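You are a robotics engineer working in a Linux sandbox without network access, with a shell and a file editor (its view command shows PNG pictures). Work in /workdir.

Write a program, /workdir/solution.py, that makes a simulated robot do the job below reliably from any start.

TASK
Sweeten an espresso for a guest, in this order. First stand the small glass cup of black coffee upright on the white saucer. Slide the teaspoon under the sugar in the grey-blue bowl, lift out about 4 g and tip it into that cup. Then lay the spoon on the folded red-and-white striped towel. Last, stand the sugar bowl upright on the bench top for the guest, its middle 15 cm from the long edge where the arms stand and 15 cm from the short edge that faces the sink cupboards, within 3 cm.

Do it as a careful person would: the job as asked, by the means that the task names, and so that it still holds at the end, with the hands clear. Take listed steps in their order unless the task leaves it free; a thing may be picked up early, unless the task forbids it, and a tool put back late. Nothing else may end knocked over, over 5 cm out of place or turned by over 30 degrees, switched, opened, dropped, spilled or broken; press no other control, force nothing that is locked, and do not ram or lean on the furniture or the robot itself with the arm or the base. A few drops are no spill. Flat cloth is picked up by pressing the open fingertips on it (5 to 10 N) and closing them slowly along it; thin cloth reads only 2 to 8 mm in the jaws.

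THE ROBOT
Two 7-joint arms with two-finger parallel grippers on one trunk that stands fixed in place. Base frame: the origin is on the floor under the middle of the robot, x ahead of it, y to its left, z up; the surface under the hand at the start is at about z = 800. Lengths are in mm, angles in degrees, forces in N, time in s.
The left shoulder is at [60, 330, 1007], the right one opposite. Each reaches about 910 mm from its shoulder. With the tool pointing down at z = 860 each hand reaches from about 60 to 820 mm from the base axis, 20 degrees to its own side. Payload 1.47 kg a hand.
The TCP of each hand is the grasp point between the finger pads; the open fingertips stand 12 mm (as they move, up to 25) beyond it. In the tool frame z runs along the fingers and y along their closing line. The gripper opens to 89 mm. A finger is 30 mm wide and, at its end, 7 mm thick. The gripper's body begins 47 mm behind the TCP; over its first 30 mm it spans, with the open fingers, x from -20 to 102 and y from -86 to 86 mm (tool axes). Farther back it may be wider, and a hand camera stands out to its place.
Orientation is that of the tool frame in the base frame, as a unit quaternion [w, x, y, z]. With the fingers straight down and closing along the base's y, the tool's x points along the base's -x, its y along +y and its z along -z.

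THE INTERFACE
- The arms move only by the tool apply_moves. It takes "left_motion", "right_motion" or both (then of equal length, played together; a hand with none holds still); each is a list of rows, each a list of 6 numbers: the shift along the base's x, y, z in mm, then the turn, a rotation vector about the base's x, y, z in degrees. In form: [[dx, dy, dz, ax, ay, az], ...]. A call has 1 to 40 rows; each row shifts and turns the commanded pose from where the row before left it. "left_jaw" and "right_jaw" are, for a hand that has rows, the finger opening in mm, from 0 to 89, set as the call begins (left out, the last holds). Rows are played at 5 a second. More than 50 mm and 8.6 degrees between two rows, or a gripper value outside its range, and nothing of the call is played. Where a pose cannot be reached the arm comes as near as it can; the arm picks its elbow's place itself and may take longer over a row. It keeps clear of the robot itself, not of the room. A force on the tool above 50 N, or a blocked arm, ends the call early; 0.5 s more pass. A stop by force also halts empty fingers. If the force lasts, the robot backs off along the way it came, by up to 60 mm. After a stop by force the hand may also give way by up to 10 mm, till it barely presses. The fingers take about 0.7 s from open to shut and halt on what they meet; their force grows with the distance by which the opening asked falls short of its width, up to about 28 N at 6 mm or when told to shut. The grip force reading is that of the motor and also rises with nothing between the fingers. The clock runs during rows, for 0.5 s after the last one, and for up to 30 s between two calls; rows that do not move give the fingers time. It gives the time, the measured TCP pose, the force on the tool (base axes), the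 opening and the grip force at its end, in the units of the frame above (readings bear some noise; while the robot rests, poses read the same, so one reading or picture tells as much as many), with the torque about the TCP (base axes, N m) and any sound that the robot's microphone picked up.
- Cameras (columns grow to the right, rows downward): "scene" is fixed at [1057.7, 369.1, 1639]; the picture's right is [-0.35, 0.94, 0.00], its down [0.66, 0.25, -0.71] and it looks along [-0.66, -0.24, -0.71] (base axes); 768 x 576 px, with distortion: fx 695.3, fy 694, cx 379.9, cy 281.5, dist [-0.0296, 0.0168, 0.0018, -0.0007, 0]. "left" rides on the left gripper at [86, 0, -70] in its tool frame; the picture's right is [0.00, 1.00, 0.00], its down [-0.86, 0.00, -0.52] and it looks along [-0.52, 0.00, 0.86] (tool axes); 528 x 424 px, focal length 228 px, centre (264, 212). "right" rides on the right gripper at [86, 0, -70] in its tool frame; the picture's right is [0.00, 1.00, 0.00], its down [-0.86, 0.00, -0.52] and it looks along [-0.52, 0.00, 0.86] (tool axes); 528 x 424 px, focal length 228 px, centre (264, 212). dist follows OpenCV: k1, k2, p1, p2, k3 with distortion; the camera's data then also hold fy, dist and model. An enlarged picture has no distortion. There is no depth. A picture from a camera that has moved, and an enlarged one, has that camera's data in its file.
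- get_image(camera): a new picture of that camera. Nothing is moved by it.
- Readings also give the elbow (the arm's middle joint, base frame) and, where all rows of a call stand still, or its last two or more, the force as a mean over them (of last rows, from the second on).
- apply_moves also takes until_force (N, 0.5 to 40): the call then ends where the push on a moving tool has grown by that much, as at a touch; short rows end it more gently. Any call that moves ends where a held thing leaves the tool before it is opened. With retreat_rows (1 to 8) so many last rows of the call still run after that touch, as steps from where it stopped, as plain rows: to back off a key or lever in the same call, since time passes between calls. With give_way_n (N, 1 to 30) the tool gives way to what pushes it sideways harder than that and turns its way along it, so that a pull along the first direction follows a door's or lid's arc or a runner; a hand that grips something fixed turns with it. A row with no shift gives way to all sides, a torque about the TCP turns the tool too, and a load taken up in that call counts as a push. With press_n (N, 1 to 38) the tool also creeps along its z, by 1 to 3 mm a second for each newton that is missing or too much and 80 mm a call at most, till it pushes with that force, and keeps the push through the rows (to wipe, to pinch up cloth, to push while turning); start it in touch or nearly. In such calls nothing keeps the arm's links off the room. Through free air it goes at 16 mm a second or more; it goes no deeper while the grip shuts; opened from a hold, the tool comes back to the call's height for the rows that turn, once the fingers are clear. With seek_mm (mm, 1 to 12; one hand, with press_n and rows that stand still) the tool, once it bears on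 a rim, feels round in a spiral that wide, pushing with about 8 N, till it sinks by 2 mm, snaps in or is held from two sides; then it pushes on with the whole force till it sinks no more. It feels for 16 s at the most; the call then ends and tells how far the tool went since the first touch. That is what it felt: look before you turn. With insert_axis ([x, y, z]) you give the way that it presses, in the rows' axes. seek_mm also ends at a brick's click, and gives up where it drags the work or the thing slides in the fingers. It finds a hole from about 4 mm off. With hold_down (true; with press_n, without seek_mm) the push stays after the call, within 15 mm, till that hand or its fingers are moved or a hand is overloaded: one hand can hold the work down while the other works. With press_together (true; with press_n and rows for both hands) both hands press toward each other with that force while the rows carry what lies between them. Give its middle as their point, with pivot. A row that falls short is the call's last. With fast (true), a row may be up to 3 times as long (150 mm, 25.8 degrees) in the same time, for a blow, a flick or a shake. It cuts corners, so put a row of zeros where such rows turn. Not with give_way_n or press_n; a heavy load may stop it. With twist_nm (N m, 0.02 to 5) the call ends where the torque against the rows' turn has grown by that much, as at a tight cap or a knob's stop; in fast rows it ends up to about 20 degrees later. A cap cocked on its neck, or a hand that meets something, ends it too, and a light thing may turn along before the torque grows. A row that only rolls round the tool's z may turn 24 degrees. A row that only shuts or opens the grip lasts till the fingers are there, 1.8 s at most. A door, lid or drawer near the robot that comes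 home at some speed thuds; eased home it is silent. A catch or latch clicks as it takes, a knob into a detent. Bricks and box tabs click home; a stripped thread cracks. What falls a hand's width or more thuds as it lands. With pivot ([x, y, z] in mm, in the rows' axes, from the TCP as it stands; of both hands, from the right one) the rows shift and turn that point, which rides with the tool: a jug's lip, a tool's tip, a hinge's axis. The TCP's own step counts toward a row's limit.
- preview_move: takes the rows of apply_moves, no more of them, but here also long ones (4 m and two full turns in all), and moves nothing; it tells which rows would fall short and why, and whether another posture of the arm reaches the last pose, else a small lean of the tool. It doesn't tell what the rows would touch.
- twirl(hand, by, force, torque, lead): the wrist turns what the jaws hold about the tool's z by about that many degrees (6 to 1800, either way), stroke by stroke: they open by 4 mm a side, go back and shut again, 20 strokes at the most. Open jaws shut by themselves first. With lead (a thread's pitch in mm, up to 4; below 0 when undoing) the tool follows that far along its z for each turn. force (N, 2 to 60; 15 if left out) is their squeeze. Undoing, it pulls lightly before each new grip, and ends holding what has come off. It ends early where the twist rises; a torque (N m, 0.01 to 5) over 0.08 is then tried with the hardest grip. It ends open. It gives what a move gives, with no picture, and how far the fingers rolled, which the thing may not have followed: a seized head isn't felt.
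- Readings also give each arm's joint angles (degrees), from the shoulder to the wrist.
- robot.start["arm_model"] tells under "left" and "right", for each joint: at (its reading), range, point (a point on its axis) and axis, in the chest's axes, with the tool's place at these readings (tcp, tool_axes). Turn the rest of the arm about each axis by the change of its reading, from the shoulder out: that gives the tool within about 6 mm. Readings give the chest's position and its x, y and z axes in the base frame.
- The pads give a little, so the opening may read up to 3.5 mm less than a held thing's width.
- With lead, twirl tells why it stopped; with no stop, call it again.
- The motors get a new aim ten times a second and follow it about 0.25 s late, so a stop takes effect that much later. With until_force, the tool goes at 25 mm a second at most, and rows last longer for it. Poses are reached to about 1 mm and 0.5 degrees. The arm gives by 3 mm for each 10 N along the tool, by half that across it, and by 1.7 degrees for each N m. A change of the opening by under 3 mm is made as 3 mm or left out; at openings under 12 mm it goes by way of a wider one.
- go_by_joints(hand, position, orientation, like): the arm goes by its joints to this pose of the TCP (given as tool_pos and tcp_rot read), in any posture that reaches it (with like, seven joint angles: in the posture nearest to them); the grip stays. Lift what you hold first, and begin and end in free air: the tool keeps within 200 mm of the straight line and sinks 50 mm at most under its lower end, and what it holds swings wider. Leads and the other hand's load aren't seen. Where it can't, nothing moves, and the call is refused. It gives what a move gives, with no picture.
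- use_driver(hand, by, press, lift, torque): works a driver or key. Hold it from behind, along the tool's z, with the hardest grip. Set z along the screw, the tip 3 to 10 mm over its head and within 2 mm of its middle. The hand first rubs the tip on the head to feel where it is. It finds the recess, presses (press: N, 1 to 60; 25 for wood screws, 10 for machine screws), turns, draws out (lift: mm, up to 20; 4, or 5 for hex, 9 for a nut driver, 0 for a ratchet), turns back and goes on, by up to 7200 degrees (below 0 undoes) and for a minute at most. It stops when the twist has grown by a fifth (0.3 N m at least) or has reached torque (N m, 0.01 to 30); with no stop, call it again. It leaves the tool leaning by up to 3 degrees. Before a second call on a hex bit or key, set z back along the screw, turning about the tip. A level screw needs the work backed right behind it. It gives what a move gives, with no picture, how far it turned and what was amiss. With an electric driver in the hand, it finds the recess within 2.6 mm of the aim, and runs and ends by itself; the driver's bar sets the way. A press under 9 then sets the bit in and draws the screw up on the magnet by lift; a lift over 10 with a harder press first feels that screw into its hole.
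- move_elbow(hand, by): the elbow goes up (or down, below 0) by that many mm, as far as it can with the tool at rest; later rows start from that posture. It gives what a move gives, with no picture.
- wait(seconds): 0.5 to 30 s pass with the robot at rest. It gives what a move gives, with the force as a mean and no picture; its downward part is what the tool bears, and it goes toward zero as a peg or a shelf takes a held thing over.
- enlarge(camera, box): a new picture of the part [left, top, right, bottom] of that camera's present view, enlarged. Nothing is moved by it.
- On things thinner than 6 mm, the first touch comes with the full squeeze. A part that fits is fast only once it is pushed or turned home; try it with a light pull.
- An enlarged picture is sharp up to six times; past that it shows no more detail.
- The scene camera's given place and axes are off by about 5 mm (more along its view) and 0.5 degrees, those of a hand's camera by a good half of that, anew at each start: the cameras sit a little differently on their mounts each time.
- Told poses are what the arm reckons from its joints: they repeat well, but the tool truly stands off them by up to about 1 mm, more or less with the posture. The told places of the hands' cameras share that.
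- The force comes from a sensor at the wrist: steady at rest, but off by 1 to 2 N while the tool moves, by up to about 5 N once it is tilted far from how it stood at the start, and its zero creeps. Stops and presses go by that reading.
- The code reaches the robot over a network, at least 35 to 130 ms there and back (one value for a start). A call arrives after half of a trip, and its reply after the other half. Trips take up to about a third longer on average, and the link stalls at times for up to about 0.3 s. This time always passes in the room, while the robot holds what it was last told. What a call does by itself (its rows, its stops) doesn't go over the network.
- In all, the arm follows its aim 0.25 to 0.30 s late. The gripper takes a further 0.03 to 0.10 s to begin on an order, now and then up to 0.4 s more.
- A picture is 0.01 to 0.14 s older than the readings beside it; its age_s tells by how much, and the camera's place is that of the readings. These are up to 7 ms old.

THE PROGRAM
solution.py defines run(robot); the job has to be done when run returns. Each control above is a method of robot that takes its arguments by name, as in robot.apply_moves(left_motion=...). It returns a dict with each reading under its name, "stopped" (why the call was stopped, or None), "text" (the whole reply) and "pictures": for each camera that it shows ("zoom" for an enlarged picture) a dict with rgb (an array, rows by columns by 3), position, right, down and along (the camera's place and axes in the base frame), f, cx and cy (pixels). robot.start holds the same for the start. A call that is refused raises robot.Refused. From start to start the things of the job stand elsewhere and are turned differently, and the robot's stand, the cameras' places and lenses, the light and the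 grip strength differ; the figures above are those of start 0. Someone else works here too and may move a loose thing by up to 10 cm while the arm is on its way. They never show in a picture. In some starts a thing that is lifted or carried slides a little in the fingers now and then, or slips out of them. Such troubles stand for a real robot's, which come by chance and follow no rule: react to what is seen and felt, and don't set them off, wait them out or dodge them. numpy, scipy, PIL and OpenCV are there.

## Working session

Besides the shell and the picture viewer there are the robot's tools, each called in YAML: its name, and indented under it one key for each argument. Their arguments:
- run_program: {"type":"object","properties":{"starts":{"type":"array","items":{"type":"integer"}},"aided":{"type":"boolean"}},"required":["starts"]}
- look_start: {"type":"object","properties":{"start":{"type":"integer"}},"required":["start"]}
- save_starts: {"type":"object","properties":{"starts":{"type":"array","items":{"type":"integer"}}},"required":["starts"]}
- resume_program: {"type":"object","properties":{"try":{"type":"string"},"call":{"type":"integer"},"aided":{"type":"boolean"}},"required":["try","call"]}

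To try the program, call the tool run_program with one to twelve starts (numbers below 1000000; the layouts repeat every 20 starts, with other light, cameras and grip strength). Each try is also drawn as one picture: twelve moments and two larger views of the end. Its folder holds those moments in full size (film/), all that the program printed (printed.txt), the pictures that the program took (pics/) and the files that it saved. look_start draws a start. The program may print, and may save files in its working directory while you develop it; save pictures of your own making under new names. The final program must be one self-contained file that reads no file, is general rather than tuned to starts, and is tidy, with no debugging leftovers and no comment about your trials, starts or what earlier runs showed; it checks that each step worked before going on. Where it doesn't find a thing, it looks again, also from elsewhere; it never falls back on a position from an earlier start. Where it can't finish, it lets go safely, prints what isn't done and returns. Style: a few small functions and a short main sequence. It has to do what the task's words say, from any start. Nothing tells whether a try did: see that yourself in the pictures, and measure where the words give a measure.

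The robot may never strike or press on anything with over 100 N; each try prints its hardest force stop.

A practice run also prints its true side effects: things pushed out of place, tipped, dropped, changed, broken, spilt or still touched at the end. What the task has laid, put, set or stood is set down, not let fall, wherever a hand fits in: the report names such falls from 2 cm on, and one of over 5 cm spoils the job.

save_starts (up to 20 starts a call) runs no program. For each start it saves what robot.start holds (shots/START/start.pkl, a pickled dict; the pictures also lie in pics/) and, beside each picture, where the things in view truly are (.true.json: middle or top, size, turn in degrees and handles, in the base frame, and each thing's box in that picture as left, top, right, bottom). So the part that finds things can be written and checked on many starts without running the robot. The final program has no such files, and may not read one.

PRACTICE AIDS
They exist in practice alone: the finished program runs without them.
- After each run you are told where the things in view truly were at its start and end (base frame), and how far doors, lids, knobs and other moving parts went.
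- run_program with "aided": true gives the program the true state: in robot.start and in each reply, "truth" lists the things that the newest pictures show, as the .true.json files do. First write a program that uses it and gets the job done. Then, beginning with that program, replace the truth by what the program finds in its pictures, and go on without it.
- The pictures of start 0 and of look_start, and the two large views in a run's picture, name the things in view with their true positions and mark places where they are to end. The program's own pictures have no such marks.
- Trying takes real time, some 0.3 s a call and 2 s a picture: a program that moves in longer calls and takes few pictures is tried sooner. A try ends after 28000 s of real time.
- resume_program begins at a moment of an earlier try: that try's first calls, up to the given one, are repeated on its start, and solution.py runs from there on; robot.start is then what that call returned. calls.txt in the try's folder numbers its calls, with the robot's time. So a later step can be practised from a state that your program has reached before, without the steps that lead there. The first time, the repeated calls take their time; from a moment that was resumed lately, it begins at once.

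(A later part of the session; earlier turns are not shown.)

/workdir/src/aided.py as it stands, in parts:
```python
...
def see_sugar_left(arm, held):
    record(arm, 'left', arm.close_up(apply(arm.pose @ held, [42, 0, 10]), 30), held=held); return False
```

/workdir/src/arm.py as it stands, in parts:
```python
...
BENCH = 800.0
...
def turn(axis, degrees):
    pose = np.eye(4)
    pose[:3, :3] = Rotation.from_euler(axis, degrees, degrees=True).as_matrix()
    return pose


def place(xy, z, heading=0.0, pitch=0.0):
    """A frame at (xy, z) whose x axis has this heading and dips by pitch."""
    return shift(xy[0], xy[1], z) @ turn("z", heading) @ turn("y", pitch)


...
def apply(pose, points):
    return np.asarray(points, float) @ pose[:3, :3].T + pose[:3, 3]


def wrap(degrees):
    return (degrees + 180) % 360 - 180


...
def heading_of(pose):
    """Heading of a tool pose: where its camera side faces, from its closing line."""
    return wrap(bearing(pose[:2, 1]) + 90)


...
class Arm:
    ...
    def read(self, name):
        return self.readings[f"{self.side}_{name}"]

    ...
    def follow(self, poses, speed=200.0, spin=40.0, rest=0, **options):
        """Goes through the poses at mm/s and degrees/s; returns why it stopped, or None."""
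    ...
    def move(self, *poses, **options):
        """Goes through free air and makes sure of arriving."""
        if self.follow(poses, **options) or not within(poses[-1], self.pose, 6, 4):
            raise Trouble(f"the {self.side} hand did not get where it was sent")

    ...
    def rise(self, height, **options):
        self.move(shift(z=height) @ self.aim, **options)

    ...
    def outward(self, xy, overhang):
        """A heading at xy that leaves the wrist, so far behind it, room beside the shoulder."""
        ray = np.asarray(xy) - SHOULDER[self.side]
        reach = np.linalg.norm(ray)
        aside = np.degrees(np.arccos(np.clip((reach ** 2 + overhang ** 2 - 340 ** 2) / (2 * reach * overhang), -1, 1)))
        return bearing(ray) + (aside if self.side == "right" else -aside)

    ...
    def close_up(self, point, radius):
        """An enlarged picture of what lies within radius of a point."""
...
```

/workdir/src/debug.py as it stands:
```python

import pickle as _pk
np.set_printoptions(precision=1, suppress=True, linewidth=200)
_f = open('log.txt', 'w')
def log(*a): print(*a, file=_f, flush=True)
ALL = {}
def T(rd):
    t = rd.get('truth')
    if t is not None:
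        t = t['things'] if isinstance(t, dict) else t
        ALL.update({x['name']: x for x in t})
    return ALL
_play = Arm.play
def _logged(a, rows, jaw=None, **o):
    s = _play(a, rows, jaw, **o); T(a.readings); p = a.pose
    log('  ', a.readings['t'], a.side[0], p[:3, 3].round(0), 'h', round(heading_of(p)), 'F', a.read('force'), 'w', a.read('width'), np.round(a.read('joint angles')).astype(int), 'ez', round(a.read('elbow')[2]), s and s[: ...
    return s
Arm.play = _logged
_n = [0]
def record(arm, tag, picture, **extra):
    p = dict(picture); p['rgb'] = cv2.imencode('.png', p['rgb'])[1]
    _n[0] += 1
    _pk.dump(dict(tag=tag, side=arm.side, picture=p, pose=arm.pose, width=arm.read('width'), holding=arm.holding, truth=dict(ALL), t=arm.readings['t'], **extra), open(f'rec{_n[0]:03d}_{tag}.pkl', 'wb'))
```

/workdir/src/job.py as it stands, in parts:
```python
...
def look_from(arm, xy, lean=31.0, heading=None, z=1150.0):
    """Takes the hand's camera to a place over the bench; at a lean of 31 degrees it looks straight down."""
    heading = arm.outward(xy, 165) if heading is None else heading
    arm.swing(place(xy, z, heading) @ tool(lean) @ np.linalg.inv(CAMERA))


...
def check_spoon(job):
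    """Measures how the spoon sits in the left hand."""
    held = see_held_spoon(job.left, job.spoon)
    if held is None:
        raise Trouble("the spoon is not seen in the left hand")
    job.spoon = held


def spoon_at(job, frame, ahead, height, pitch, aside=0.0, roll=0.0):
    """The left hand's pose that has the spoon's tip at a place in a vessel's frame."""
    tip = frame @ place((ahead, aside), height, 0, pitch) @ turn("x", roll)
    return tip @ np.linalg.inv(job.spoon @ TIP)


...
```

View /workdir/view/rec.png

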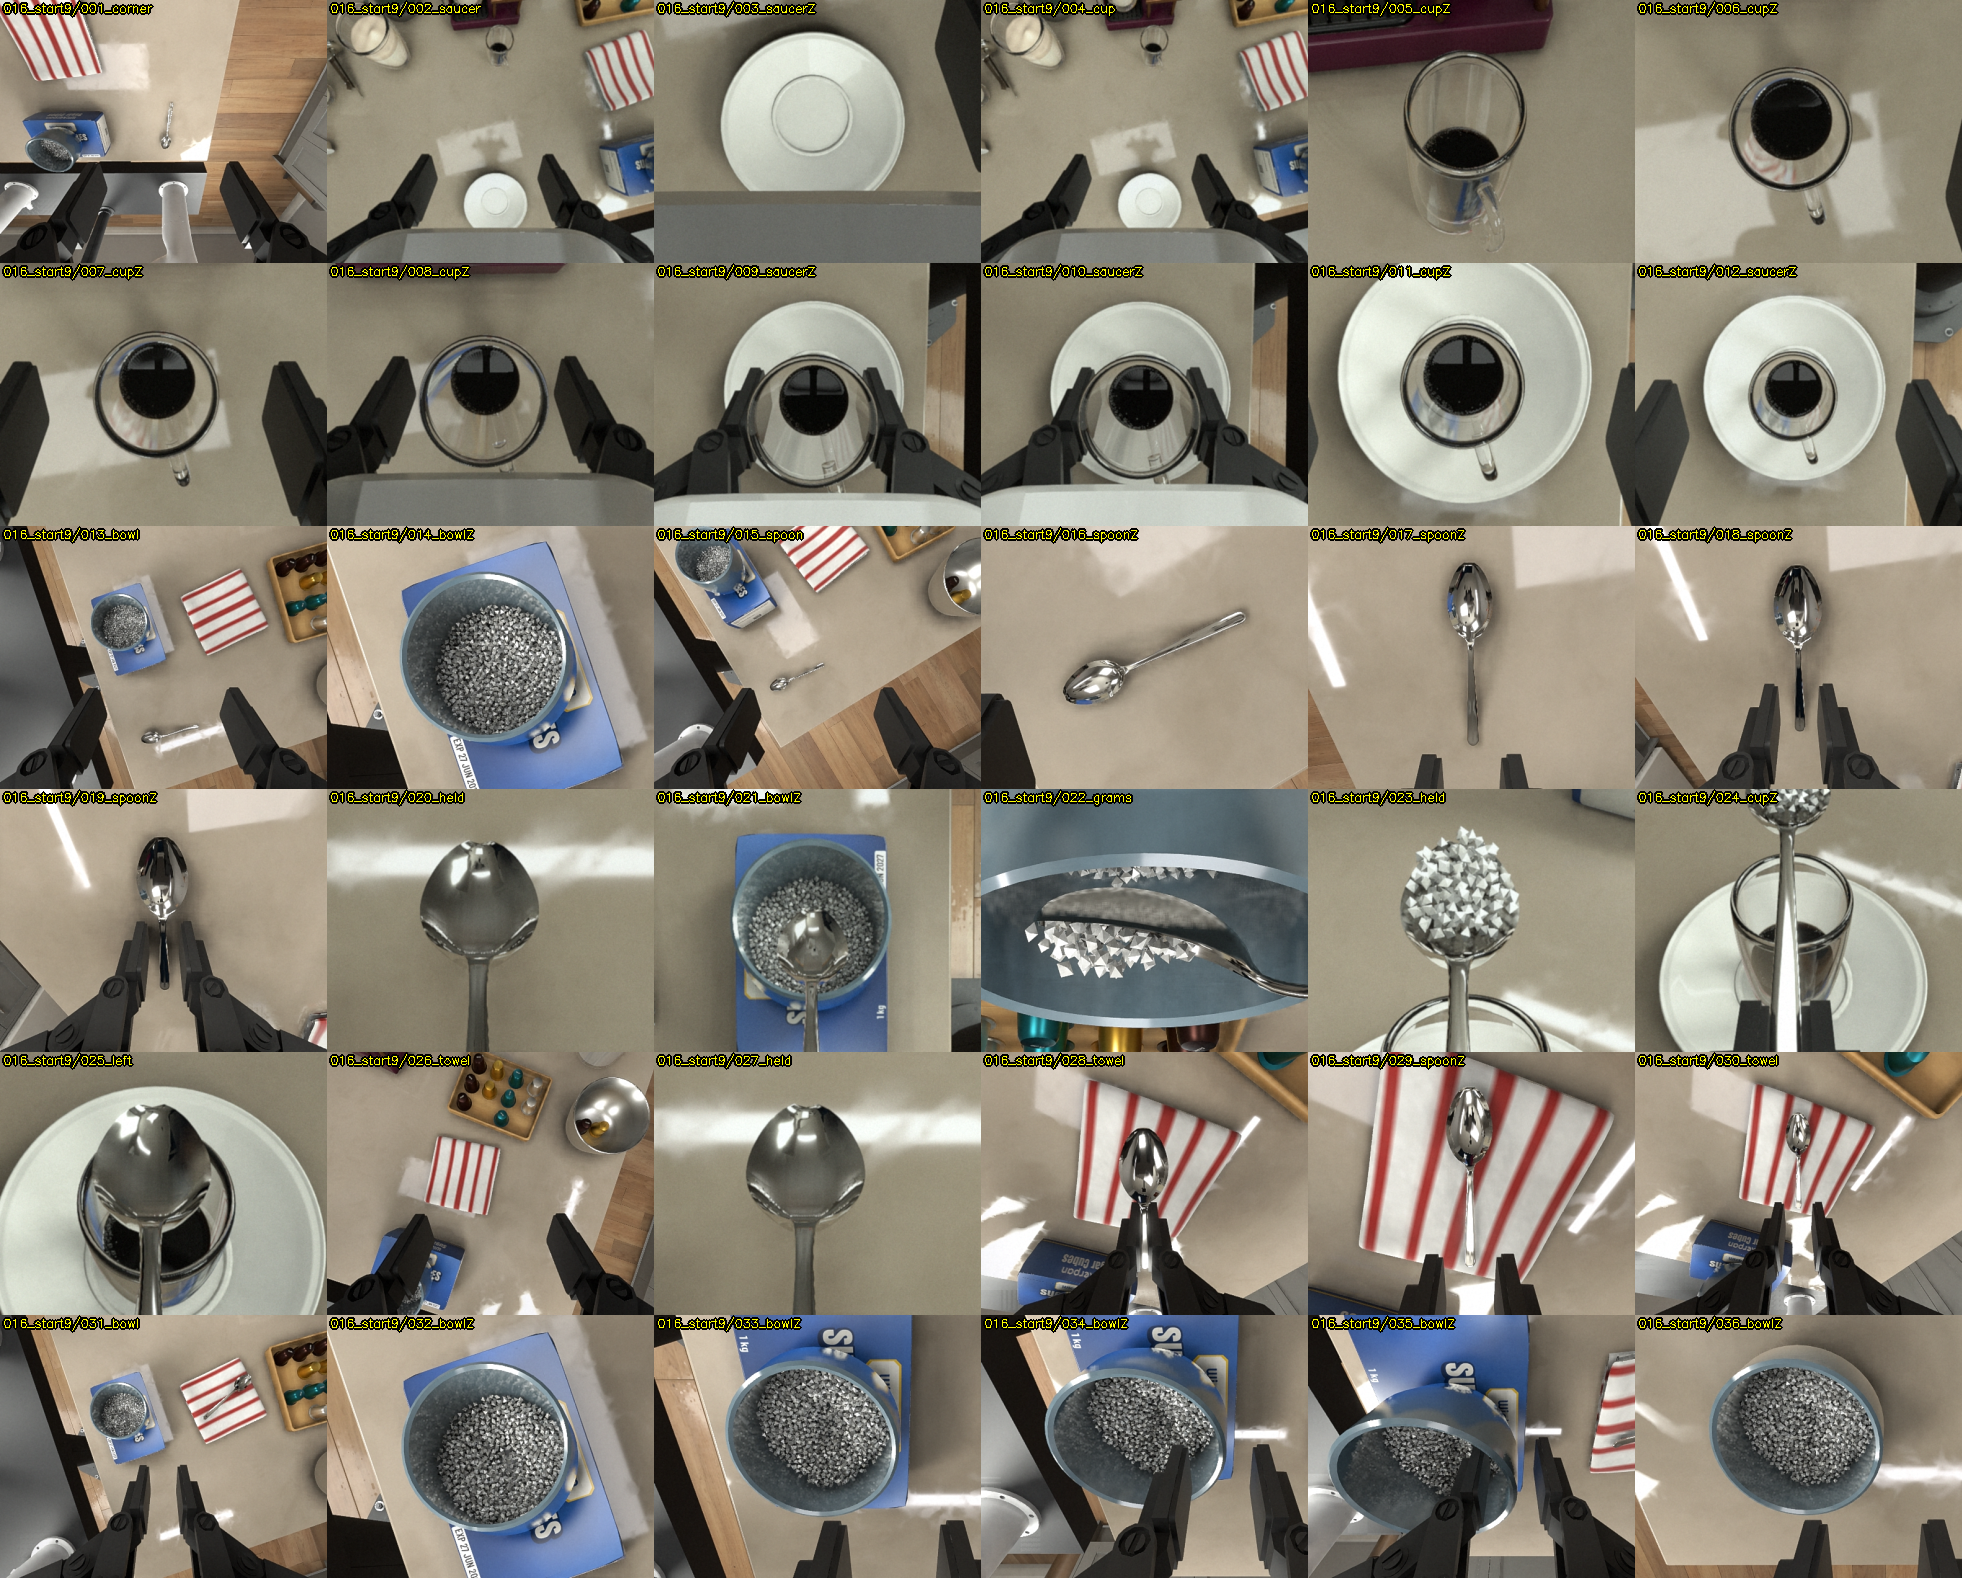

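```bash
cd /workdir; cat > src/benchpour.py <<'EOF'

_seat = seat_cup
def seat_cup(job):
    _seat(job)
_run = run
def run(robot):
    global ORIGIN
    T(robot.start); ORIGIN = None
    _run(robot)
_see_cup = see_cup
def see_cup(arm, near=None):
    global ORIGIN
    c = _see_cup(arm, near)
    if ORIGIN is None and c is not None: ORIGIN = c[:2, 3].copy()
    return c
def pour(job):
    arm = job.left
    mouth = place(job.cup, BENCH + 82, arm.outward(job.cup, 344))
    arm.move(spoon_at(job, mouth, 14, 65, 0), speed=70, spin=15)
    check_spoon(job); see_cup(arm, place(job.cup, BENCH + 6))
    o = ORIGIN + (-10, 0); h = arm.outward(o, 344)
    to = lambda x, y, z, p: spoon_at(job, place(o + (x, y), BENCH, h), 0, z, p)
    arm.move(to(0, -70, 140, 0), to(0, -70, 70, 25), to(0, -70, 32, 36), speed=80, spin=20)
    arm.move(to(0, 70, 32, 48), to(-25, 70, 32, 50), to(-25, -70, 32, 62), to(-25, -20, 32, 80), speed=60, spin=15)
    arm.rise(120)
    look_from(arm, o - (135, 0), 22, 0, 1120)
    for y in (-50, 50): record(arm, 'count', arm.close_up(np.r_[o + (-12, y), BENCH], 62), o=o, y=y)
    see_sugar_left(arm, job.spoon)
    arm.move(spoon_at(job, mouth, 0, 65, 30))
_scoop = scoop
def scoop(job, rim, p):
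    p = np.random.default_rng(int(job.left.readings['t'] * 10)).uniform(34, 41); log('lift pitch', p); _scoop(job, rim, p)
EOF
cat src/arm.py src/debug.py src/aided.py src/job.py src/benchpour.py > solution.py; python -c "import solution"; rm -f log.txt
```

```text
(no output)
```

run_program:
  starts: [100,101,102,103,104,105]
  aided: true

```text
start 100: the program ran to its end; ended at 108 s after 94 calls; force stops 0; side effects: teaspoon was dropped, not set down; picture: runs/017_start100/film.png
truly, at the start (base frame, mm): small glass cup middle [565.0, 483.0, 838.0], turned 179.0 degrees; saucer middle [457.0, 331.0, 810.0], turned 73.0 degrees; teaspoon middle [334.0, -188.0, 807.0], turned -165.0 degrees; sugar bowl middle [400.0, -50.0, 883.0], turned -90.0 degrees; folded tea towel middle [604.0, -31.0, 808.0], turned -61.0 degrees; coffee bench front top [420.0, 520.0, 800.0], turned -90.0 degrees; sugar box middle [400.0, -50.0, 827.0], turned -90.0 degrees; milk spout middle [832.0, 232.0, 979.0], turned to 0.0 degrees (shut 0.0, open 75.0); froth dial middle [842.0, 186.0, 1029.0], turned to 60.0 degrees (shut -60.0, open 60.0); milk container lid middle [851.0, 179.0, 951.0], turned -98.0 degrees
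truly, at the end (base frame, mm): small glass cup middle [453.0, 343.0, 844.0], turned 106.0 degrees; saucer middle [457.0, 331.0, 810.0], turned 73.0 degrees; teaspoon middle [430.0, -239.0, 807.0], turned -90.0 degrees; sugar bowl middle [400.0, -50.0, 883.0], turned -90.0 degrees; folded tea towel middle [604.0, -31.0, 808.0], turned -61.0 degrees; coffee bench front top [420.0, 520.0, 800.0], turned -90.0 degrees; sugar box middle [400.0, -50.0, 827.0], turned -90.0 degrees; milk spout middle [832.0, 232.0, 979.0], turned to 0.0 degrees (shut 0.0, open 75.0); double-wall glass mug middle [807.0, 463.0, 852.0], turned -6.0 degrees; froth dial middle [842.0, 186.0, 1029.0], turned to 60.0 degrees (shut -60.0, open 60.0); milk container lid middle [851.0, 179.0, 951.0], turned -98.0 degrees; steel waste bowl middle [820.0, -320.0, 835.0], turned -90.0 degrees; decaf coffee capsule middle [774.0, -116.0, 818.0], turned 55.0 degrees; used dark coffee capsule middle [817.0, -301.0, 817.0], turned -90.0 degrees; used vanilla coffee capsule middle [617.0, 687.0, 814.0], turned -86.0 degrees; double-wall glass mug middle [855.0, 273.0, 877.0], turned 136.0 degrees
truly, parts that move: milk spout turns from 0 (shut) to 75 (open) degrees: 0 at the start, 0 to 0 on the way, 0 at the end; froth dial turns from -60 (shut) to 60 (open) degrees: 60 at the start, 60 to 60 on the way, 60 at the end; latte machine capsule lid turns from 0 (shut) to 85 (open) degrees: -0 at the start, -0 to -0 on the way, -0 at the end
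the spoon slipped out of the right hand
the spoon slipped out of the right hand
the spoon slipped out of the right hand

start 101: the program ran to its end; ended at 98 s after 91 calls; force stops 0; side effects: espresso glass tipped; spilled 24 ml or g; espresso glass is still touched; espresso glass was dropped, not set down; something was spilt; picture: runs/017_start101/film.png
truly, at the start (base frame, mm): small glass cup middle [655.0, 415.0, 838.0], turned 42.0 degrees; saucer middle [492.0, 102.0, 810.0], turned -170.0 degrees; teaspoon middle [419.0, -369.0, 807.0], turned 37.0 degrees; sugar bowl middle [450.0, -100.0, 883.0], turned -90.0 degrees; folded tea towel middle [653.0, -144.0, 808.0], turned 61.0 degrees; coffee bench front top [470.0, 470.0, 800.0], turned -90.0 degrees; sugar box middle [450.0, -100.0, 827.0], turned -90.0 degrees
truly, at the end (base frame, mm): small glass cup middle [366.0, 139.0, 1074.0], turned -163.0 degrees; saucer middle [492.0, 101.0, 810.0], turned -169.0 degrees; teaspoon middle [419.0, -369.0, 807.0], turned 37.0 degrees; sugar bowl middle [450.0, -100.0, 883.0], turned -90.0 degrees; folded tea towel middle [653.0, -144.0, 808.0], turned 61.0 degrees; coffee bench front top [470.0, 470.0, 800.0], turned -90.0 degrees; sugar box middle [450.0, -100.0, 827.0], turned -90.0 degrees; decaf coffee capsule middle [824.0, -166.0, 818.0], turned 55.0 degrees; steel waste bowl middle [870.0, -370.0, 835.0], turned -90.0 degrees; used dark coffee capsule middle [867.0, -351.0, 817.0], turned -90.0 degrees
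truly, parts that move: milk spout turns from 0 (shut) to 75 (open) degrees: 0 at the start, 0 to 0 on the way, 0 at the end; froth dial turns from -60 (shut) to 60 (open) degrees: 60 at the start, 60 to 60 on the way, 60 at the end; latte machine capsule lid turns from 0 (shut) to 85 (open) degrees: -0 at the start, -0 to -0 on the way, -0 at the end; frother button slides from 0 (shut) to 2 (open) mm: -0 at the start, -0 to -0 on the way, -0 at the end
the left hand did not get where it was sent
the left hand did not get the cup
the cup was lost from sight

start 102: the program ran to its end; ended at 83 s after 77 calls; force stops 0; side effects: espresso glass tipped; saucer broken; spilled 24 ml or g; sugar cubes was pushed out of place; tea towel was pushed out of place; espresso glass is still touched; picture: runs/017_start102/film.png
truly, at the start (base frame, mm): small glass cup middle [771.0, 165.0, 838.0], turned 20.0 degrees; saucer middle [475.0, 120.0, 810.0], turned 160.0 degrees; teaspoon middle [591.0, -328.0, 807.0], turned -25.0 degrees; sugar bowl middle [500.0, -100.0, 883.0], turned -90.0 degrees; folded tea towel middle [720.0, -138.0, 808.0], turned 177.0 degrees; coffee bench front top [520.0, 470.0, 800.0], turned -90.0 degrees; sugar box middle [500.0, -100.0, 827.0], turned -90.0 degrees; used vanilla coffee capsule middle [717.0, 637.0, 814.0], turned -86.0 degrees; steam wand middle [771.0, 708.0, 940.0], turned to 0.0 degrees (shut 0.0, open 72.0)
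truly, at the end (base frame, mm): small glass cup middle [442.0, 147.0, 824.0], turned -178.0 degrees; teaspoon middle [587.0, -341.0, 807.0], turned -13.0 degrees; sugar bowl middle [665.0, -172.0, 883.0], turned -46.0 degrees; folded tea towel middle [768.0, -116.0, 808.0], turned -170.0 degrees; coffee bench front top [520.0, 470.0, 800.0], turned -90.0 degrees; sugar box middle [636.0, -143.0, 827.0], turned -80.0 degrees
truly, parts that move: steam wand turns from 0 (shut) to 72 (open) degrees: 0 at the start, 0 to 0 on the way, 0 at the end; milk spout turns from 0 (shut) to 75 (open) degrees: 0 at the start, 0 to 0 on the way, 0 at the end; froth dial turns from -60 (shut) to 60 (open) degrees: 60 at the start, 60 to 60 on the way, 60 at the end; latte machine capsule lid turns from 0 (shut) to 85 (open) degrees: -0 at the start, -0 to -0 on the way, -0 at the end; latte button slides from 0 (shut) to 2 (open) mm: -0 at the start, -0 to -0 on the way, -0 at the end; frother button slides from 0 (shut) to 2 (open) mm: -0 at the start, -0 to -0 on the way, -0 at the end
the left hand did not get where it was sent
the left hand did not get where it was sent
the left hand did not get where it was sent

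start 103: the program ran to its end; ended at 136 s after 80 calls; force stops 0; side effects: teaspoon tipped; teaspoon is still touched; something was spilt; picture: runs/017_start103/film.png
truly, at the start (base frame, mm): small glass cup middle [757.0, 427.0, 838.0], turned 67.0 degrees; saucer middle [519.0, 310.0, 810.0], turned 59.0 degrees; teaspoon middle [577.0, -353.0, 807.0], turned 29.0 degrees; sugar bowl middle [500.0, -100.0, 883.0], turned -90.0 degrees; folded tea towel middle [718.0, -115.0, 808.0], turned 28.0 degrees; coffee bench front top [520.0, 470.0, 800.0], turned -90.0 degrees; sugar box middle [500.0, -100.0, 827.0], turned -90.0 degrees; cup size dial middle [732.0, 695.0, 1063.0], turned to -50.0 degrees (shut -50.0, open 50.0); folding cup shelf middle [701.0, 778.0, 945.0], turned to 92.0 degrees (shut 0.0, open 92.0)
truly, at the end (base frame, mm): small glass cup middle [531.0, 309.0, 844.0], turned -3.0 degrees; saucer middle [519.0, 310.0, 810.0], turned 59.0 degrees; teaspoon middle [675.0, 340.0, 906.0], turned 7.0 degrees; sugar bowl middle [500.0, -98.0, 883.0], turned -90.0 degrees; folded tea towel middle [718.0, -115.0, 808.0], turned 28.0 degrees; coffee bench front top [520.0, 470.0, 800.0], turned -90.0 degrees; sugar box middle [500.0, -100.0, 827.0], turned -90.0 degrees; double-wall glass mug middle [907.0, 413.0, 852.0], turned -6.0 degrees; milk spout middle [932.0, 182.0, 979.0], turned to 0.0 degrees (shut 0.0, open 75.0); frother button middle [974.0, 362.0, 866.0], slid to -0.0 (shut 0.0, open 2.0); used vanilla coffee capsule middle [717.0, 637.0, 814.0], turned -86.0 degrees; double-wall glass mug middle [955.0, 223.0, 877.0], turned 136.0 degrees; double-wall glass mug middle [851.0, 634.0, 852.0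], turned 56.0 degrees; froth dial middle [942.0, 136.0, 1029.0], turned to 60.0 degrees (shut -60.0, open 60.0); milk container lid middle [951.0, 129.0, 951.0], turned -98.0 degrees; clear milk container middle [952.0, 129.0, 924.0], turned -98.0 degrees
truly, parts that move: cup size dial turns from -50 (shut) to 50 (open) degrees: -50 at the start, -50 to -50 on the way, -50 at the end; folding cup shelf turns from 0 (shut) to 92 (open) degrees: 92 at the start, 92 to 92 on the way, 92 at the end; milk spout turns from 0 (shut) to 75 (open) degrees: 0 at the start, 0 to 0 on the way, 0 at the end; froth dial turns from -60 (shut) to 60 (open) degrees: 60 at the start, 60 to 60 on the way, 60 at the end; frother button slides from 0 (shut) to 2 (open) mm: -0 at the start, -0 to -0 on the way, -0 at the end
the left hand did not get where it was sent
the left hand did not get where it was sent
the left hand did not get where it was sent

start 104: the program ran to its end; ended at 139 s after 84 calls; force stops 0; side effects: spilled 4 ml or g; teaspoon is still touched; something was spilt; picture: runs/017_start104/film.png
truly, at the start (base frame, mm): small glass cup middle [615.0, 347.0, 838.0], turned 23.0 degrees; saucer middle [408.0, 219.0, 810.0], turned -77.0 degrees; teaspoon middle [435.0, -428.0, 807.0], turned 114.0 degrees; sugar bowl middle [450.0, -100.0, 883.0], turned -90.0 degrees; folded tea towel middle [673.0, 42.0, 808.0], turned 29.0 degrees; coffee bench front top [470.0, 470.0, 800.0], turned -90.0 degrees; sugar box middle [450.0, -100.0, 827.0], turned -90.0 degrees
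truly, at the end (base frame, mm): small glass cup middle [415.0, 209.0, 844.0], turned -64.0 degrees; saucer middle [408.0, 219.0, 810.0], turned -77.0 degrees; teaspoon middle [479.0, -277.0, 977.0], turned -87.0 degrees; sugar bowl middle [450.0, -100.0, 883.0], turned -90.0 degrees; folded tea towel middle [673.0, 42.0, 808.0], turned 29.0 degrees; coffee bench front top [470.0, 470.0, 800.0], turned -90.0 degrees; sugar box middle [450.0, -100.0, 827.0], turned -90.0 degrees; decaf coffee capsule middle [824.0, -166.0, 818.0], turned 55.0 degrees; dark coffee capsule middle [833.0, -71.0, 818.0], turned -38.0 degrees; decaf coffee capsule middle [873.0, -168.0, 818.0], turned -180.0 degrees; vanilla coffee capsule middle [872.0, -219.0, 818.0], turned 105.0 degrees; mild coffee capsule middle [877.0, -119.0, 818.0], turned 104.0 degrees; wooden capsule tray middle [875.0, -145.0, 809.0], turned -93.0 degrees; dark coffee capsule middle [878.0, -75.0, 818.0], turned 62.0 degrees; decaf coffee capsule middle [922.0, -171.0, 818.0], turned -97.0 degrees; vanilla coffee capsule middle [918.0, -219.0, 818.0], turned -101.0 degrees
truly, parts that move: froth dial turns from -60 (shut) to 60 (open) degrees: 60 at the start, 60 to 60 on the way, 60 at the end; cup size dial turns from -50 (shut) to 50 (open) degrees: -50 at the start, -50 to -50 on the way, -50 at the end; steam machine brew button slides from 0 (shut) to 2 (open) mm: -0 at the start, -0 to -0 on the way, -0 at the end; steam wand turns from 0 (shut) to 72 (open) degrees: 0 at the start, 0 to 0 on the way, 0 at the end; latte machine capsule lid turns from 0 (shut) to 85 (open) degrees: -0 at the start, -0 to -0 on the way, -0 at the end
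the left hand did not get where it was sent
the right hand did not get where it was sent
the right hand did not get where it was sent

start 105: the program ran to its end; ended at 75 s after 67 calls; force stops 0; side effects: espresso glass tipped; spilled 21 ml or g; espresso glass was dropped, not set down; something was spilt; picture: runs/017_start105/film.png
truly, at the start (base frame, mm): small glass cup middle [638.0, 425.0, 838.0], turned -84.0 degrees; saucer middle [526.0, 150.0, 810.0], turned 82.0 degrees; teaspoon middle [442.0, -181.0, 807.0], turned -164.0 degrees; sugar bowl middle [450.0, -50.0, 883.0], turned -90.0 degrees; folded tea towel middle [660.0, -259.0, 808.0], turned 24.0 degrees; coffee bench front top [470.0, 520.0, 800.0], turned -90.0 degrees; sugar box middle [450.0, -50.0, 827.0], turned -90.0 degrees; folding cup shelf middle [651.0, 828.0, 945.0], turned to 92.0 degrees (shut 0.0, open 92.0); steam wand middle [721.0, 757.0, 940.0], turned to 0.0 degrees (shut 0.0, open 72.0); used vanilla coffee capsule middle [667.0, 687.0, 814.0], turned -86.0 degrees
truly, at the end (base frame, mm): small glass cup middle [484.0, 250.0, 820.0], turned 97.0 degrees; saucer middle [513.0, 109.0, 810.0], turned 81.0 degrees; teaspoon middle [442.0, -181.0, 807.0], turned -164.0 degrees; sugar bowl middle [450.0, -50.0, 883.0], turned -90.0 degrees; folded tea towel middle [660.0, -259.0, 808.0], turned 24.0 degrees; coffee bench front top [470.0, 520.0, 800.0], turned -90.0 degrees; sugar box middle [450.0, -50.0, 827.0], turned -90.0 degrees; milk spout middle [882.0, 232.0, 979.0], turned to 0.0 degrees (shut 0.0, open 75.0); clear milk container middle [902.0, 179.0, 924.0], turned -98.0 degrees; double-wall glass mug middle [857.0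, 463.0, 852.0], turned -6.0 degrees; froth dial middle [892.0, 186.0, 1029.0], turned to 60.0 degrees (shut -60.0, open 60.0); milk container lid middle [901.0, 179.0, 951.0], turned -98.0 degrees; steel waste bowl middle [870.0, -320.0, 835.0], turned -90.0 degrees; decaf coffee capsule middle [824.0, -116.0, 818.0], turned 55.0 degrees; black drip tray middle [916.0, 261.0, 815.0], turned -98.0 degrees; used dark coffee capsule middle [867.0, -301.0, 817.0], turned -90.0 degrees
truly, parts that move: folding cup shelf turns from 0 (shut) to 92 (open) degrees: 92 at the start, 92 to 92 on the way, 92 at the end; steam wand turns from 0 (shut) to 72 (open) degrees: 0 at the start, 0 to 0 on the way, 0 at the end; milk spout turns from 0 (shut) to 75 (open) degrees: 0 at the start, 0 to 0 on the way, 0 at the end; froth dial turns from -60 (shut) to 60 (open) degrees: 60 at the start, 60 to 60 on the way, 60 at the end; latte machine capsule lid turns from 0 (shut) to 85 (open) degrees: -0 at the start, -0 to -0 on the way, -0 at the end; frother button slides from 0 (shut) to 2 (open) mm: -0 at the start, -0 to -0 on the way, -0 at the end
the left hand did not get where it was sent
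the left hand did not get where it was sent
the cup was lost from sight
```

```bash
cd /workdir; for s in 101 102 105; do echo == $s; cut -c1-170 runs/017_start$s/log.txt | head -24; done
```

```text
== 101
STEP survey
   5.4 r [ 514. -290. 1079.] h 0 F [-0.2, 0.1, -0.4] w 88.9 [ 44  -6 -37 103  -3  81   8] ez 1303 
STEP seat_cup
   10.9 l [ 523.  300. 1047.] h -14 F [-0.1, -0.1, 0.3] w 88.9 [ 12 -24  -9 139   5  34 -15] ez 1296 
   12.0 l [ 523.  300. 1047.] h -14 F [-0.5, 0.4, 0.2] w 88.9 [ 11 -24  -9 139   4  34 -14] ez 1296 
   14.0 l [642. 407. 988.] h 10 F [0.0, -0.2, -0.2] w 81.9 [  3   3 -10 125  -4  17   6] ez 1297 
   15.7 l [643. 406. 913.] h 10 F [-0.1, -0.1, 0.0] w 81.9 [  2  11  -9 130  -2   5   5] ez 1285 
   17.3 l [642. 405. 858.] h 10 F [0.0, -0.2, 0.0] w 81.9 [  0  18  -7 131   0  -4   4] ez 1270 
   18.8 l [642. 405. 858.] h 10 F [-0.2, 0.1, 0.0] w 55.8 [  0  18  -7 131   0  -4   4] ez 1270 
   20.2 l [643. 406. 890.] h 10 F [-0.1, -0.1, -1.4] w 55.8 [  1  14  -8 130  -1   1   4] ez 1280 
   25.2 l [489. 109. 890.] h -27 F [1.4, 6.1, -1.6] w 55.8 [ 15  -3  16 152  18  -4 -14] ez 1302 
   26.3 l [488.  95. 878.] h -29 F [0.1, -3.7, -1.1] w 55.8 [ 16   0  16 151  18  -7 -14] ez 1300 
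TROUBLE the left hand did not get where it was sent
   27.7 r [ 514. -290. 1079.] h 0 F [-0.4, 0.2, 0.3] w 39.8 [ 44  -6 -37 104  -3  81   8] ez 1303 
   28.5 r [ 514. -290. 1079.] h 0 F [0.2, 0.5, -0.4] w 39.8 [ 44  -6 -37 104  -3  81   8] ez 1303 
STEP seat_cup
   30.5 l [ 524.  302. 1046.] h -14 F [0.3, -0.1, -0.8] w 55.8 [  2 -23   0 138  10  35 -19] ez 1297 
   31.7 l [ 523.  299. 1046.] h -14 F [0.1, 0.2, -1.3] w 55.8 [  2 -24   0 139  11  34 -19] ez 1296 
   33.4 l [ 522.  298. 1172.] h -4 F [0.2, 0.2, -0.1] w 81.5 [ -3 -28   5 124   4  49  -3] ez 1291 
   34.3 l [ 522.  298. 1172.] h -4 F [-0.2, 0.0, -0.1] w 81.5 [ -3 -28   5 124   4  49  -3] ez 1291 
   36.1 l [451. 205. 972.] h -18 F [-0.2, -0.1, -0.1] w 81.9 [ 10 -32   9 160  12  16  -9] ez 1283 
   37.8 l [451. 206. 896.] h -18 F [-0.1, 0.0, 0.0] w 81.5 [ 17 -18   4 166  16  -2 -12] ez 1301 
   39.4 l [450. 205. 841.] h -18 F [-0.1, 0.0, -0.2] w 81.5 [ 38  -5 -18 167   6 -18  -5] ez 1303 
   41.9 l [451. 205. 971.] h -18 F [-0.2, 0.1, -0.6] w 81.5 [  8 -32  12 160  16  17 -12] ez 1283 
== 102
STEP survey
   5.5 r [ 514. -291. 1079.] h 0 F [0.0, 0.3, -0.2] w 88.8 [ 28  -5 -22 104  -2  81   6] ez 1303 
STEP seat_cup
   11.8 l [ 522.  300. 1046.] h -14 F [-1.4, -0.7, 1.1] w 88.8 [  6 -24  -4 139   8  34 -17] ez 1296 
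   12.8 l [ 522.  299. 1046.] h -14 F [-1.1, -0.4, 1.3] w 88.8 [  7 -24  -4 139   8  34 -17] ez 1296 
   15.0 l [756. 161. 989.] h -12 F [-1.1, -0.2, 2.5] w 82.0 [13 26  0 93 -3 26  4] ez 1247 
   16.6 l [756. 161. 912.] h -12 F [-1.3, -0.7, 1.3] w 82.0 [14 32  0 98 -4 16  5] ez 1229 
   18.1 l [756. 161. 858.] h -12 F [-1.3, -0.4, 1.8] w 82.0 [14 37 -1 99 -4  9  6] ez 1209 
   20.1 l [756. 161. 858.] h -12 F [-1.6, -0.9, 1.3] w 56.0 [14 37  0 99 -4  9  5] ez 1209 
   21.5 l [756. 161. 889.] h -12 F [-1.3, -0.2, -0.1] w 56.0 [13 34  0 98 -4 13  5] ez 1221 
   25.8 l [476. 122. 893.] h -49 F [2.1, 1.5, 9.0] w 56.4 [-92  16 117 153  22   2 -49] ez 1295 
   26.6 l [476. 122. 893.] h -49 F [1.5, 1.1, 8.6] w 56.4 [-92  16 117 153  22   2 -49] ez 1295 
   29.2 l [386. 120. 892.] h -93 F [2.0, 0.2, 11.4] w 56.4 [-95  35 112 154   2  31 -76] ez 1258 
   30.1 l [386. 120. 892.] h -93 F [2.3, -0.3, 11.1] w 56.4 [-95  35 112 154   2  31 -76] ez 1258 
   61.2 l [ 572. -311.  888.] h -91 F [-0.7, 2.7, 8.8] w 55.6 [ 39  76  31  24  -6  57 -49] ez 1035 
TROUBLE the left hand did not get where it was sent
   62.8 r [ 514. -290. 1080.] h 0 F [0.1, 0.0, -0.1] w 40.0 [ 28  -5 -22 104  -2  81   6] ez 1303 
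   63.6 r [ 514. -290. 1079.] h 0 F [0.1, 0.1, -0.1] w 40.0 [ 28  -5 -22 104  -2  81   6] ez 1303 
STEP seat_cup
   68.0 l [ 519.  298. 1040.] h -14 F [-1.3, -0.9, 0.0] w 55.2 [-10 -24  11 140  20  36 -26] ez 1295 
TROUBLE the left hand did not get where it was sent
   69.0 r [ 514. -290. 1079.] h 0 F [0.0, 0.2, 0.0] w 40.0 [ 28  -5 -22 104  -2  81   6] ez 1303 
   69.8 r [ 514. -290. 1079.] h 0 F [0.3, 0.2, 0.0] w 40.0 [ 28  -5 -22 104  -2  81   6] ez 1303 
STEP seat_cup
== 105
STEP survey
   6.2 r [ 515. -290. 1081.] h 0 F [0.0, 0.0, 0.0] w 88.8 [ 24  -4 -18 103  -1  81   6] ez 1303 
STEP seat_cup
   12.5 l [ 522.  300. 1046.] h -14 F [0.0, -0.1, -0.1] w 88.8 [ 21 -25 -18 139  -3  34  -9] ez 1294 
   13.5 l [ 522.  300. 1046.] h -14 F [0.1, 0.1, 0.2] w 88.8 [ 21 -25 -18 139  -3  34  -9] ez 1293 
   16.7 l [636. 435. 988.] h 64 F [0.1, -0.1, 0.0] w 82.1 [ -1  11   0 108 -41  51  86] ez 1285 
   18.4 l [636. 435. 913.] h 64 F [0.1, 0.2, 0.2] w 82.1 [ -1  16  -1 113 -47  43  95] ez 1273 
   19.9 l [635. 435. 858.] h 64 F [0.3, 0.3, 0.2] w 82.1 [  0  22  -3 114 -52  38 102] ez 1260 
   21.4 l [636. 435. 858.] h 64 F [0.0, 0.4, -0.1] w 55.9 [  0  22  -3 114 -52  38 101] ez 1259 
   22.8 l [635. 435. 890.] h 64 F [0.3, 0.3, -1.2] w 55.9 [  0  18  -2 113 -49  41  98] ez 1268 
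   27.9 l [523. 149. 890.] h -21 F [-1.1, -2.9, -1.5] w 55.9 [ 15  -1   7 149   3  -3  -3] ez 1301 
   28.8 l [526. 161. 880.] h -20 F [1.4, 7.0, 0.1] w 55.9 [ 15   1   6 150   5  -6  -4] ez 1299 
TROUBLE the left hand did not get where it was sent
   30.2 r [ 514. -289. 1077.] h 0 F [-0.6, 1.7, -4.1] w 40.0 [ 24  -4 -18 103  -2  81   7] ez 1303 
   31.5 r [ 512. -290. 1077.] h 0 F [-1.2, -4.5, -0.7] w 40.0 [ 24  -4 -18 103  -2  81   6] ez 1303 stopped in row 1 (left hand): the arm was blocked; the commanded pose 
STEP seat_cup
   33.3 l [ 546.  342. 1044.] h -7 F [0.0, -0.3, -0.9] w 55.9 [ -4 -19   1 135  11  34 -17] ez 1301 
TROUBLE the left hand did not get where it was sent
   34.3 r [ 514. -281. 1079.] h 1 F [-0.2, -0.1, -0.1] w 40.0 [ 24  -4 -17 103  -1  81   6] ez 1303 
   35.1 r [ 514. -281. 1079.] h 1 F [-0.3, -0.3, -0.1] w 40.0 [ 24  -4 -17 103  -1  81   6] ez 1303 
STEP seat_cup
   36.2 l [ 524.  299. 1045.] h -14 F [0.1, 0.0, -0.8] w 55.9 [  0 -23   2 139  12  34 -20] ez 1297 
   37.2 l [ 524.  299. 1045.] h -14 F [0.1, 0.1, -0.8] w 55.9 [  0 -23   2 139  12  34 -20] ez 1297 
   38.7 l [ 523.  301. 1175.] h -4 F [0.2, 0.1, 0.0] w 82.1 [ -6 -28   7 124   6  49  -5] ez 1290 
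```

```bash
cd /workdir; echo == 100; cut -c1-190 runs/017_start100/log.txt | sed -n 18,60p; for s in 103 104; do echo == $s; grep -B3 -A1 "TROUBLE" runs/017_start$s/log.txt | cut -c1-170 | head -14; done
```

```text
== 100
   35.9 r [ 450. -323. 1045.] h 59 F [0.3, -0.9, -0.4] w 88.9 [ 18 -31 -27 137  18  58 -74] ez 1283 
   40.6 r [ 334. -188.  946.] h -165 F [-0.2, -0.1, 0.0] w 21.6 [  48  -33  -19  149  -12   63 -157] ez 1280 
   42.3 r [ 334. -188.  865.] h -165 F [0.1, 0.0, 0.0] w 21.6 [  48  -24  -22  157  -13   46 -158] ez 1294 
   44.0 r [ 334. -189.  946.] h -165 F [-0.3, 0.0, -0.3] w 21.6 [  48  -33  -19  149  -11   63 -158] ez 1280 
   45.0 r [ 351. -268.  946.] h -172 F [-0.1, 0.0, 0.1] w 21.6 [  40  -37  -25  150  -16   65 -161] ez 1269 
   46.6 r [ 353. -267.  865.] h -172 F [-0.1, -0.2, 0.0] w 21.6 [  41  -28  -30  158  -18   48 -162] ez 1286 
   47.9 r [ 352. -267.  830.] h -172 F [0.0, -0.2, 0.2] w 21.6 [  42  -22  -32  161  -18   39 -162] ez 1295 
   49.5 r [ 352. -267.  825.] h -172 F [-0.1, -0.3, 0.5] w 21.6 [  42  -21  -33  161  -18   38 -163] ez 1296 stopped in row 5 (right hand): the force on the tool changed by as much as was a
   50.3 r [ 352. -267.  825.] h -172 F [-0.1, -0.2, 0.3] w 21.6 [  42  -21  -33  161  -18   38 -163] ez 1296 
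   51.7 r [ 352. -267.  825.] h -172 F [-0.3, -0.3, 0.2] w 6.8 [  42  -21  -32  161  -18   38 -162] ez 1296 
   52.9 r [ 352. -267.  850.] h -172 F [0.1, -0.1, -0.3] w 6.8 [  41  -26  -31  160  -19   44 -162] ez 1290 
   56.1 r [ 378. -271.  852.] h 93 F [-0.1, -0.2, 0.1] w 0.0 [ 26 -18 -16 156  -7  42 -78] ez 1301 stopped in row 14 (right hand): the held thing left the tool; the commanded pose
TROUBLE the spoon slipped out of the right hand
   57.5 l [455. 334. 974.] h -56 F [-0.4, 0.1, 0.1] w 40.0 [-23 -22   6 144  45  56 -98] ez 1298 
   58.3 l [455. 334. 999.] h -56 F [-0.4, 0.0, 0.0] w 40.0 [-23 -24   6 142  43  60 -95] ez 1295 
   59.7 r [ 378. -271.  852.] h 94 F [0.0, -0.2, 0.0] w 40.0 [ 26 -18 -16 156  -7  42 -78] ez 1301 
   61.1 r [ 377. -271. 1001.] h 94 F [0.0, -0.2, 0.3] w 40.0 [ 25 -31 -12 139  -7  71 -77] ez 1284 
STEP sweeten
   62.7 r [ 439. -166. 1046.] h 71 F [0.2, -1.1, -0.3] w 40.0 [ 31 -27 -16 137  22  54 -67] ez 1291 
   64.4 r [ 450. -322. 1046.] h 59 F [0.2, -1.0, 0.1] w 40.0 [ 20 -31 -28 137  16  59 -72] ez 1282 
   66.8 r [ 376. -274.  946.] h 108 F [-0.2, -0.2, -0.1] w 22.1 [ 27 -30 -15 147  -9  62 -91] ez 1287 
   68.4 r [ 377. -274.  866.] h 108 F [0.0, -0.1, 0.2] w 22.1 [ 27 -21 -18 155  -9  46 -91] ez 1299 
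   69.7 r [ 377. -275.  830.] h 108 F [0.0, 0.0, 0.0] w 22.1 [ 28 -15 -19 157  -8  37 -92] ez 1303 
   71.3 r [ 377. -274.  825.] h 108 F [-0.2, -0.4, 0.5] w 22.1 [ 28 -14 -19 158  -8  36 -92] ez 1303 stopped in row 5 (right hand): the force on the tool changed by as much as was a
   72.1 r [ 377. -274.  825.] h 108 F [-0.1, -0.1, 0.1] w 22.1 [ 28 -14 -19 158  -8  36 -92] ez 1303 
   73.3 r [ 377. -274.  825.] h 108 F [0.0, -0.2, 0.1] w 6.8 [ 28 -14 -19 158  -8  36 -92] ez 1303 
   74.5 r [ 377. -274.  850.] h 108 F [-0.6, -0.1, -0.4] w 6.8 [ 27 -18 -18 156  -8  42 -92] ez 1301 
   79.4 r [ 420. -278.  855.] h -48 F [0.1, 0.2, 0.2] w 0.0 [  6 -10   2 148   0  42  56] ez 1305 stopped in row 23 (right hand): the held thing left the tool; the commanded pose
TROUBLE the spoon slipped out of the right hand
   80.4 l [455. 334. 999.] h -56 F [-0.6, 0.1, -0.2] w 40.0 [-23 -24   6 142  43  60 -95] ez 1296 
   81.2 l [455. 334. 999.] h -56 F [-0.6, 0.1, -0.2] w 40.0 [-23 -24   6 142  43  60 -95] ez 1296 
   82.6 r [ 420. -278.  855.] h -48 F [0.2, -0.2, 0.1] w 40.0 [  6 -10   2 148   0  42  56] ez 1305 
   84.0 r [ 419. -278.  999.] h -48 F [0.2, 0.0, -0.2] w 40.0 [  6 -22   2 133   1  69  56] ez 1298 
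STEP sweeten
   87.8 r [ 439. -166. 1047.] h 71 F [0.2, -1.1, 0.1] w 40.0 [ 47 -31 -30 137  12  51 -59] ez 1282 
   89.4 r [ 451. -323. 1046.] h 59 F [0.4, -0.8, 0.0] w 40.0 [ 34 -36 -39 137   6  57 -64] ez 1267 
   92.5 r [ 409. -274.  946.] h -28 F [0.0, -0.2, 0.1] w 22.1 [  6 -21   2 142   1  60  36] ez 1299 
   94.2 r [ 409. -274.  865.] h -28 F [0.1, 0.1, 0.1] w 22.1 [  6 -13   3 149   1  44  36] ez 1304 
   95.5 r [ 409. -274.  830.] h -28 F [-0.1, -0.1, 0.3] w 22.1 [  6  -8   3 151   0  37  37] ez 1304 
   97.0 r [ 409. -275.  825.] h -28 F [-0.2, -0.1, 0.4] w 22.1 [  6  -8   3 152   1  36  36] ez 1304 stopped in row 5 (right hand): the force on the tool changed by as much as was a
   97.8 r [ 409. -275.  825.] h -28 F [0.0, -0.2, 0.3] w 22.1 [  6  -8   3 152   1  36  36] ez 1304 
   99.2 r [ 409. -275.  825.] h -28 F [0.0, -0.2, 0.0] w 6.8 [  6  -8   3 152   1  36  36] ez 1304 
   100.4 r [ 409. -275.  851.] h -28 F [-0.1, -0.1, -0.2] w 6.8 [  6 -12   3 150   1  41  36] ez 1305 
== 103
held centre [19.8 -0.2 54.5] tilt 6
   121.7 l [637. 332. 904.] h 7 F [0.6, 0.1, -0.7] w 8.9 [ -45   42   72  108   96  -48 -106] ez 1213 
   127.7 l [652. 338. 942.] h 7 F [0.1, -0.1, -0.6] w 8.9 [  -9   69   72   24  111  -92 -159] ez 1095 
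TROUBLE the left hand did not get where it was sent
   129.1 r [ 406. -270. 1015.] h 180 F [0.4, 0.5, -0.3] w 39.7 [  60  -45  -37  141  -34   69 -141] ez 1243 
   129.9 r [ 406. -270. 1015.] h 180 F [0.5, 0.6, -0.3] w 39.7 [  60  -45  -37  141  -34   69 -141] ez 1243 
STEP sweeten
   131.0 l [649. 337. 952.] h 7 F [-0.2, 0.2, -0.6] w 8.9 [  -9   68   74   24  110  -93 -159] ez 1100 
TROUBLE the left hand did not get where it was sent
   132.0 r [ 406. -270. 1015.] h 180 F [0.4, 0.4, -0.3] w 39.7 [  60  -45  -37  141  -34   69 -141] ez 1243 
   132.8 r [ 406. -270. 1015.] h 180 F [0.4, 0.5, -0.4] w 39.7 [  60  -45  -37  141  -34   69 -141] ez 1243 
STEP sweeten
   133.7 l [648. 337. 956.] h 7 F [0.2, -0.2, -0.5] w 8.9 [ -13   68   79   30  106  -94 -156] ez 1106 
TROUBLE the left hand did not get where it was sent
== 104
STEP lay_spoon
   126.5 r [ 584. -152. 1046.] h 19 F [-0.2, 0.2, 0.3] w 88.7 [ 49  -7 -29 123  -6  32   4] ez 1303 
   131.9 l [ 475. -221.  999.] h -87 F [-4.6, 15.5, -2.0] w 8.8 [ 42  22   7  96  41  34 -69] ez 1258 
TROUBLE the left hand did not get where it was sent
   133.3 r [ 587. -162. 1048.] h 20 F [4.2, -14.0, 2.6] w 40.1 [ 49  -7 -31 122  -2  33  -2] ez 1303 
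   134.1 r [ 587. -162. 1048.] h 20 F [4.5, -13.9, 2.2] w 40.1 [ 49  -7 -31 122  -2  33  -2] ez 1303 
STEP lay_spoon
   134.8 r [ 587. -162. 1048.] h 20 F [4.2, -14.1, 2.6] w 40.1 [ 49  -7 -31 122  -2  33  -2] ez 1303 
TROUBLE the right hand did not get where it was sent
   135.8 r [ 587. -162. 1048.] h 20 F [4.3, -13.9, 2.6] w 40.1 [ 49  -7 -31 122  -2  33  -2] ez 1303 
   136.6 r [ 587. -162. 1048.] h 20 F [4.1, -14.0, 2.9] w 40.1 [ 49  -7 -31 122  -2  33  -2] ez 1303 
STEP lay_spoon
   137.3 r [ 587. -162. 1048.] h 20 F [4.2, -14.1, 2.6] w 40.1 [ 49  -7 -31 122  -2  33  -2] ez 1303 
TROUBLE the right hand did not get where it was sent
```

```bash
cd /workdir; grep -n " 52.9 s\| 51.7 s\| 50.3 s" runs/017_start100/calls.txt; cat > exp/d1.py <<'EOF'
def inhand(a, tag):
    t = T(a.readings)['teaspoon']; p = a.pose
    log(tag, a.readings['t'], apply(np.linalg.inv(p), t['centre']), 'yaw', round(wrap(t['yaw'] - heading_of(p))), 'tilt', t['tilt'], t['foot_top_z'], 'w', a.read('width'), 'grip', a.read('grip_force'))
def run(robot):
    rd = dict(robot.start); R = Arm(robot, 'right', rd); Arm.play = _play
    for k in range(4):
        R.follow([R.aim], rest=3); inhand(R, 'still'); R.close_up(apply(R.pose, [20, 0, 15]), 45)
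    for k in range(12):
        s = R.follow([R.aim @ turn('z', 22)]); inhand(R, 'turn ' + str(s)); 
        if k % 2 == 0: R.close_up(apply(R.pose, [20, 0, 15]), 45)
        if R.read('width') < 1: break
EOF
cat src/arm.py src/debug.py exp/d1.py > solution.py
```

```text
44:44 50.3 s apply_moves
45:45 51.7 s apply_moves
46:46 52.9 s apply_moves
```

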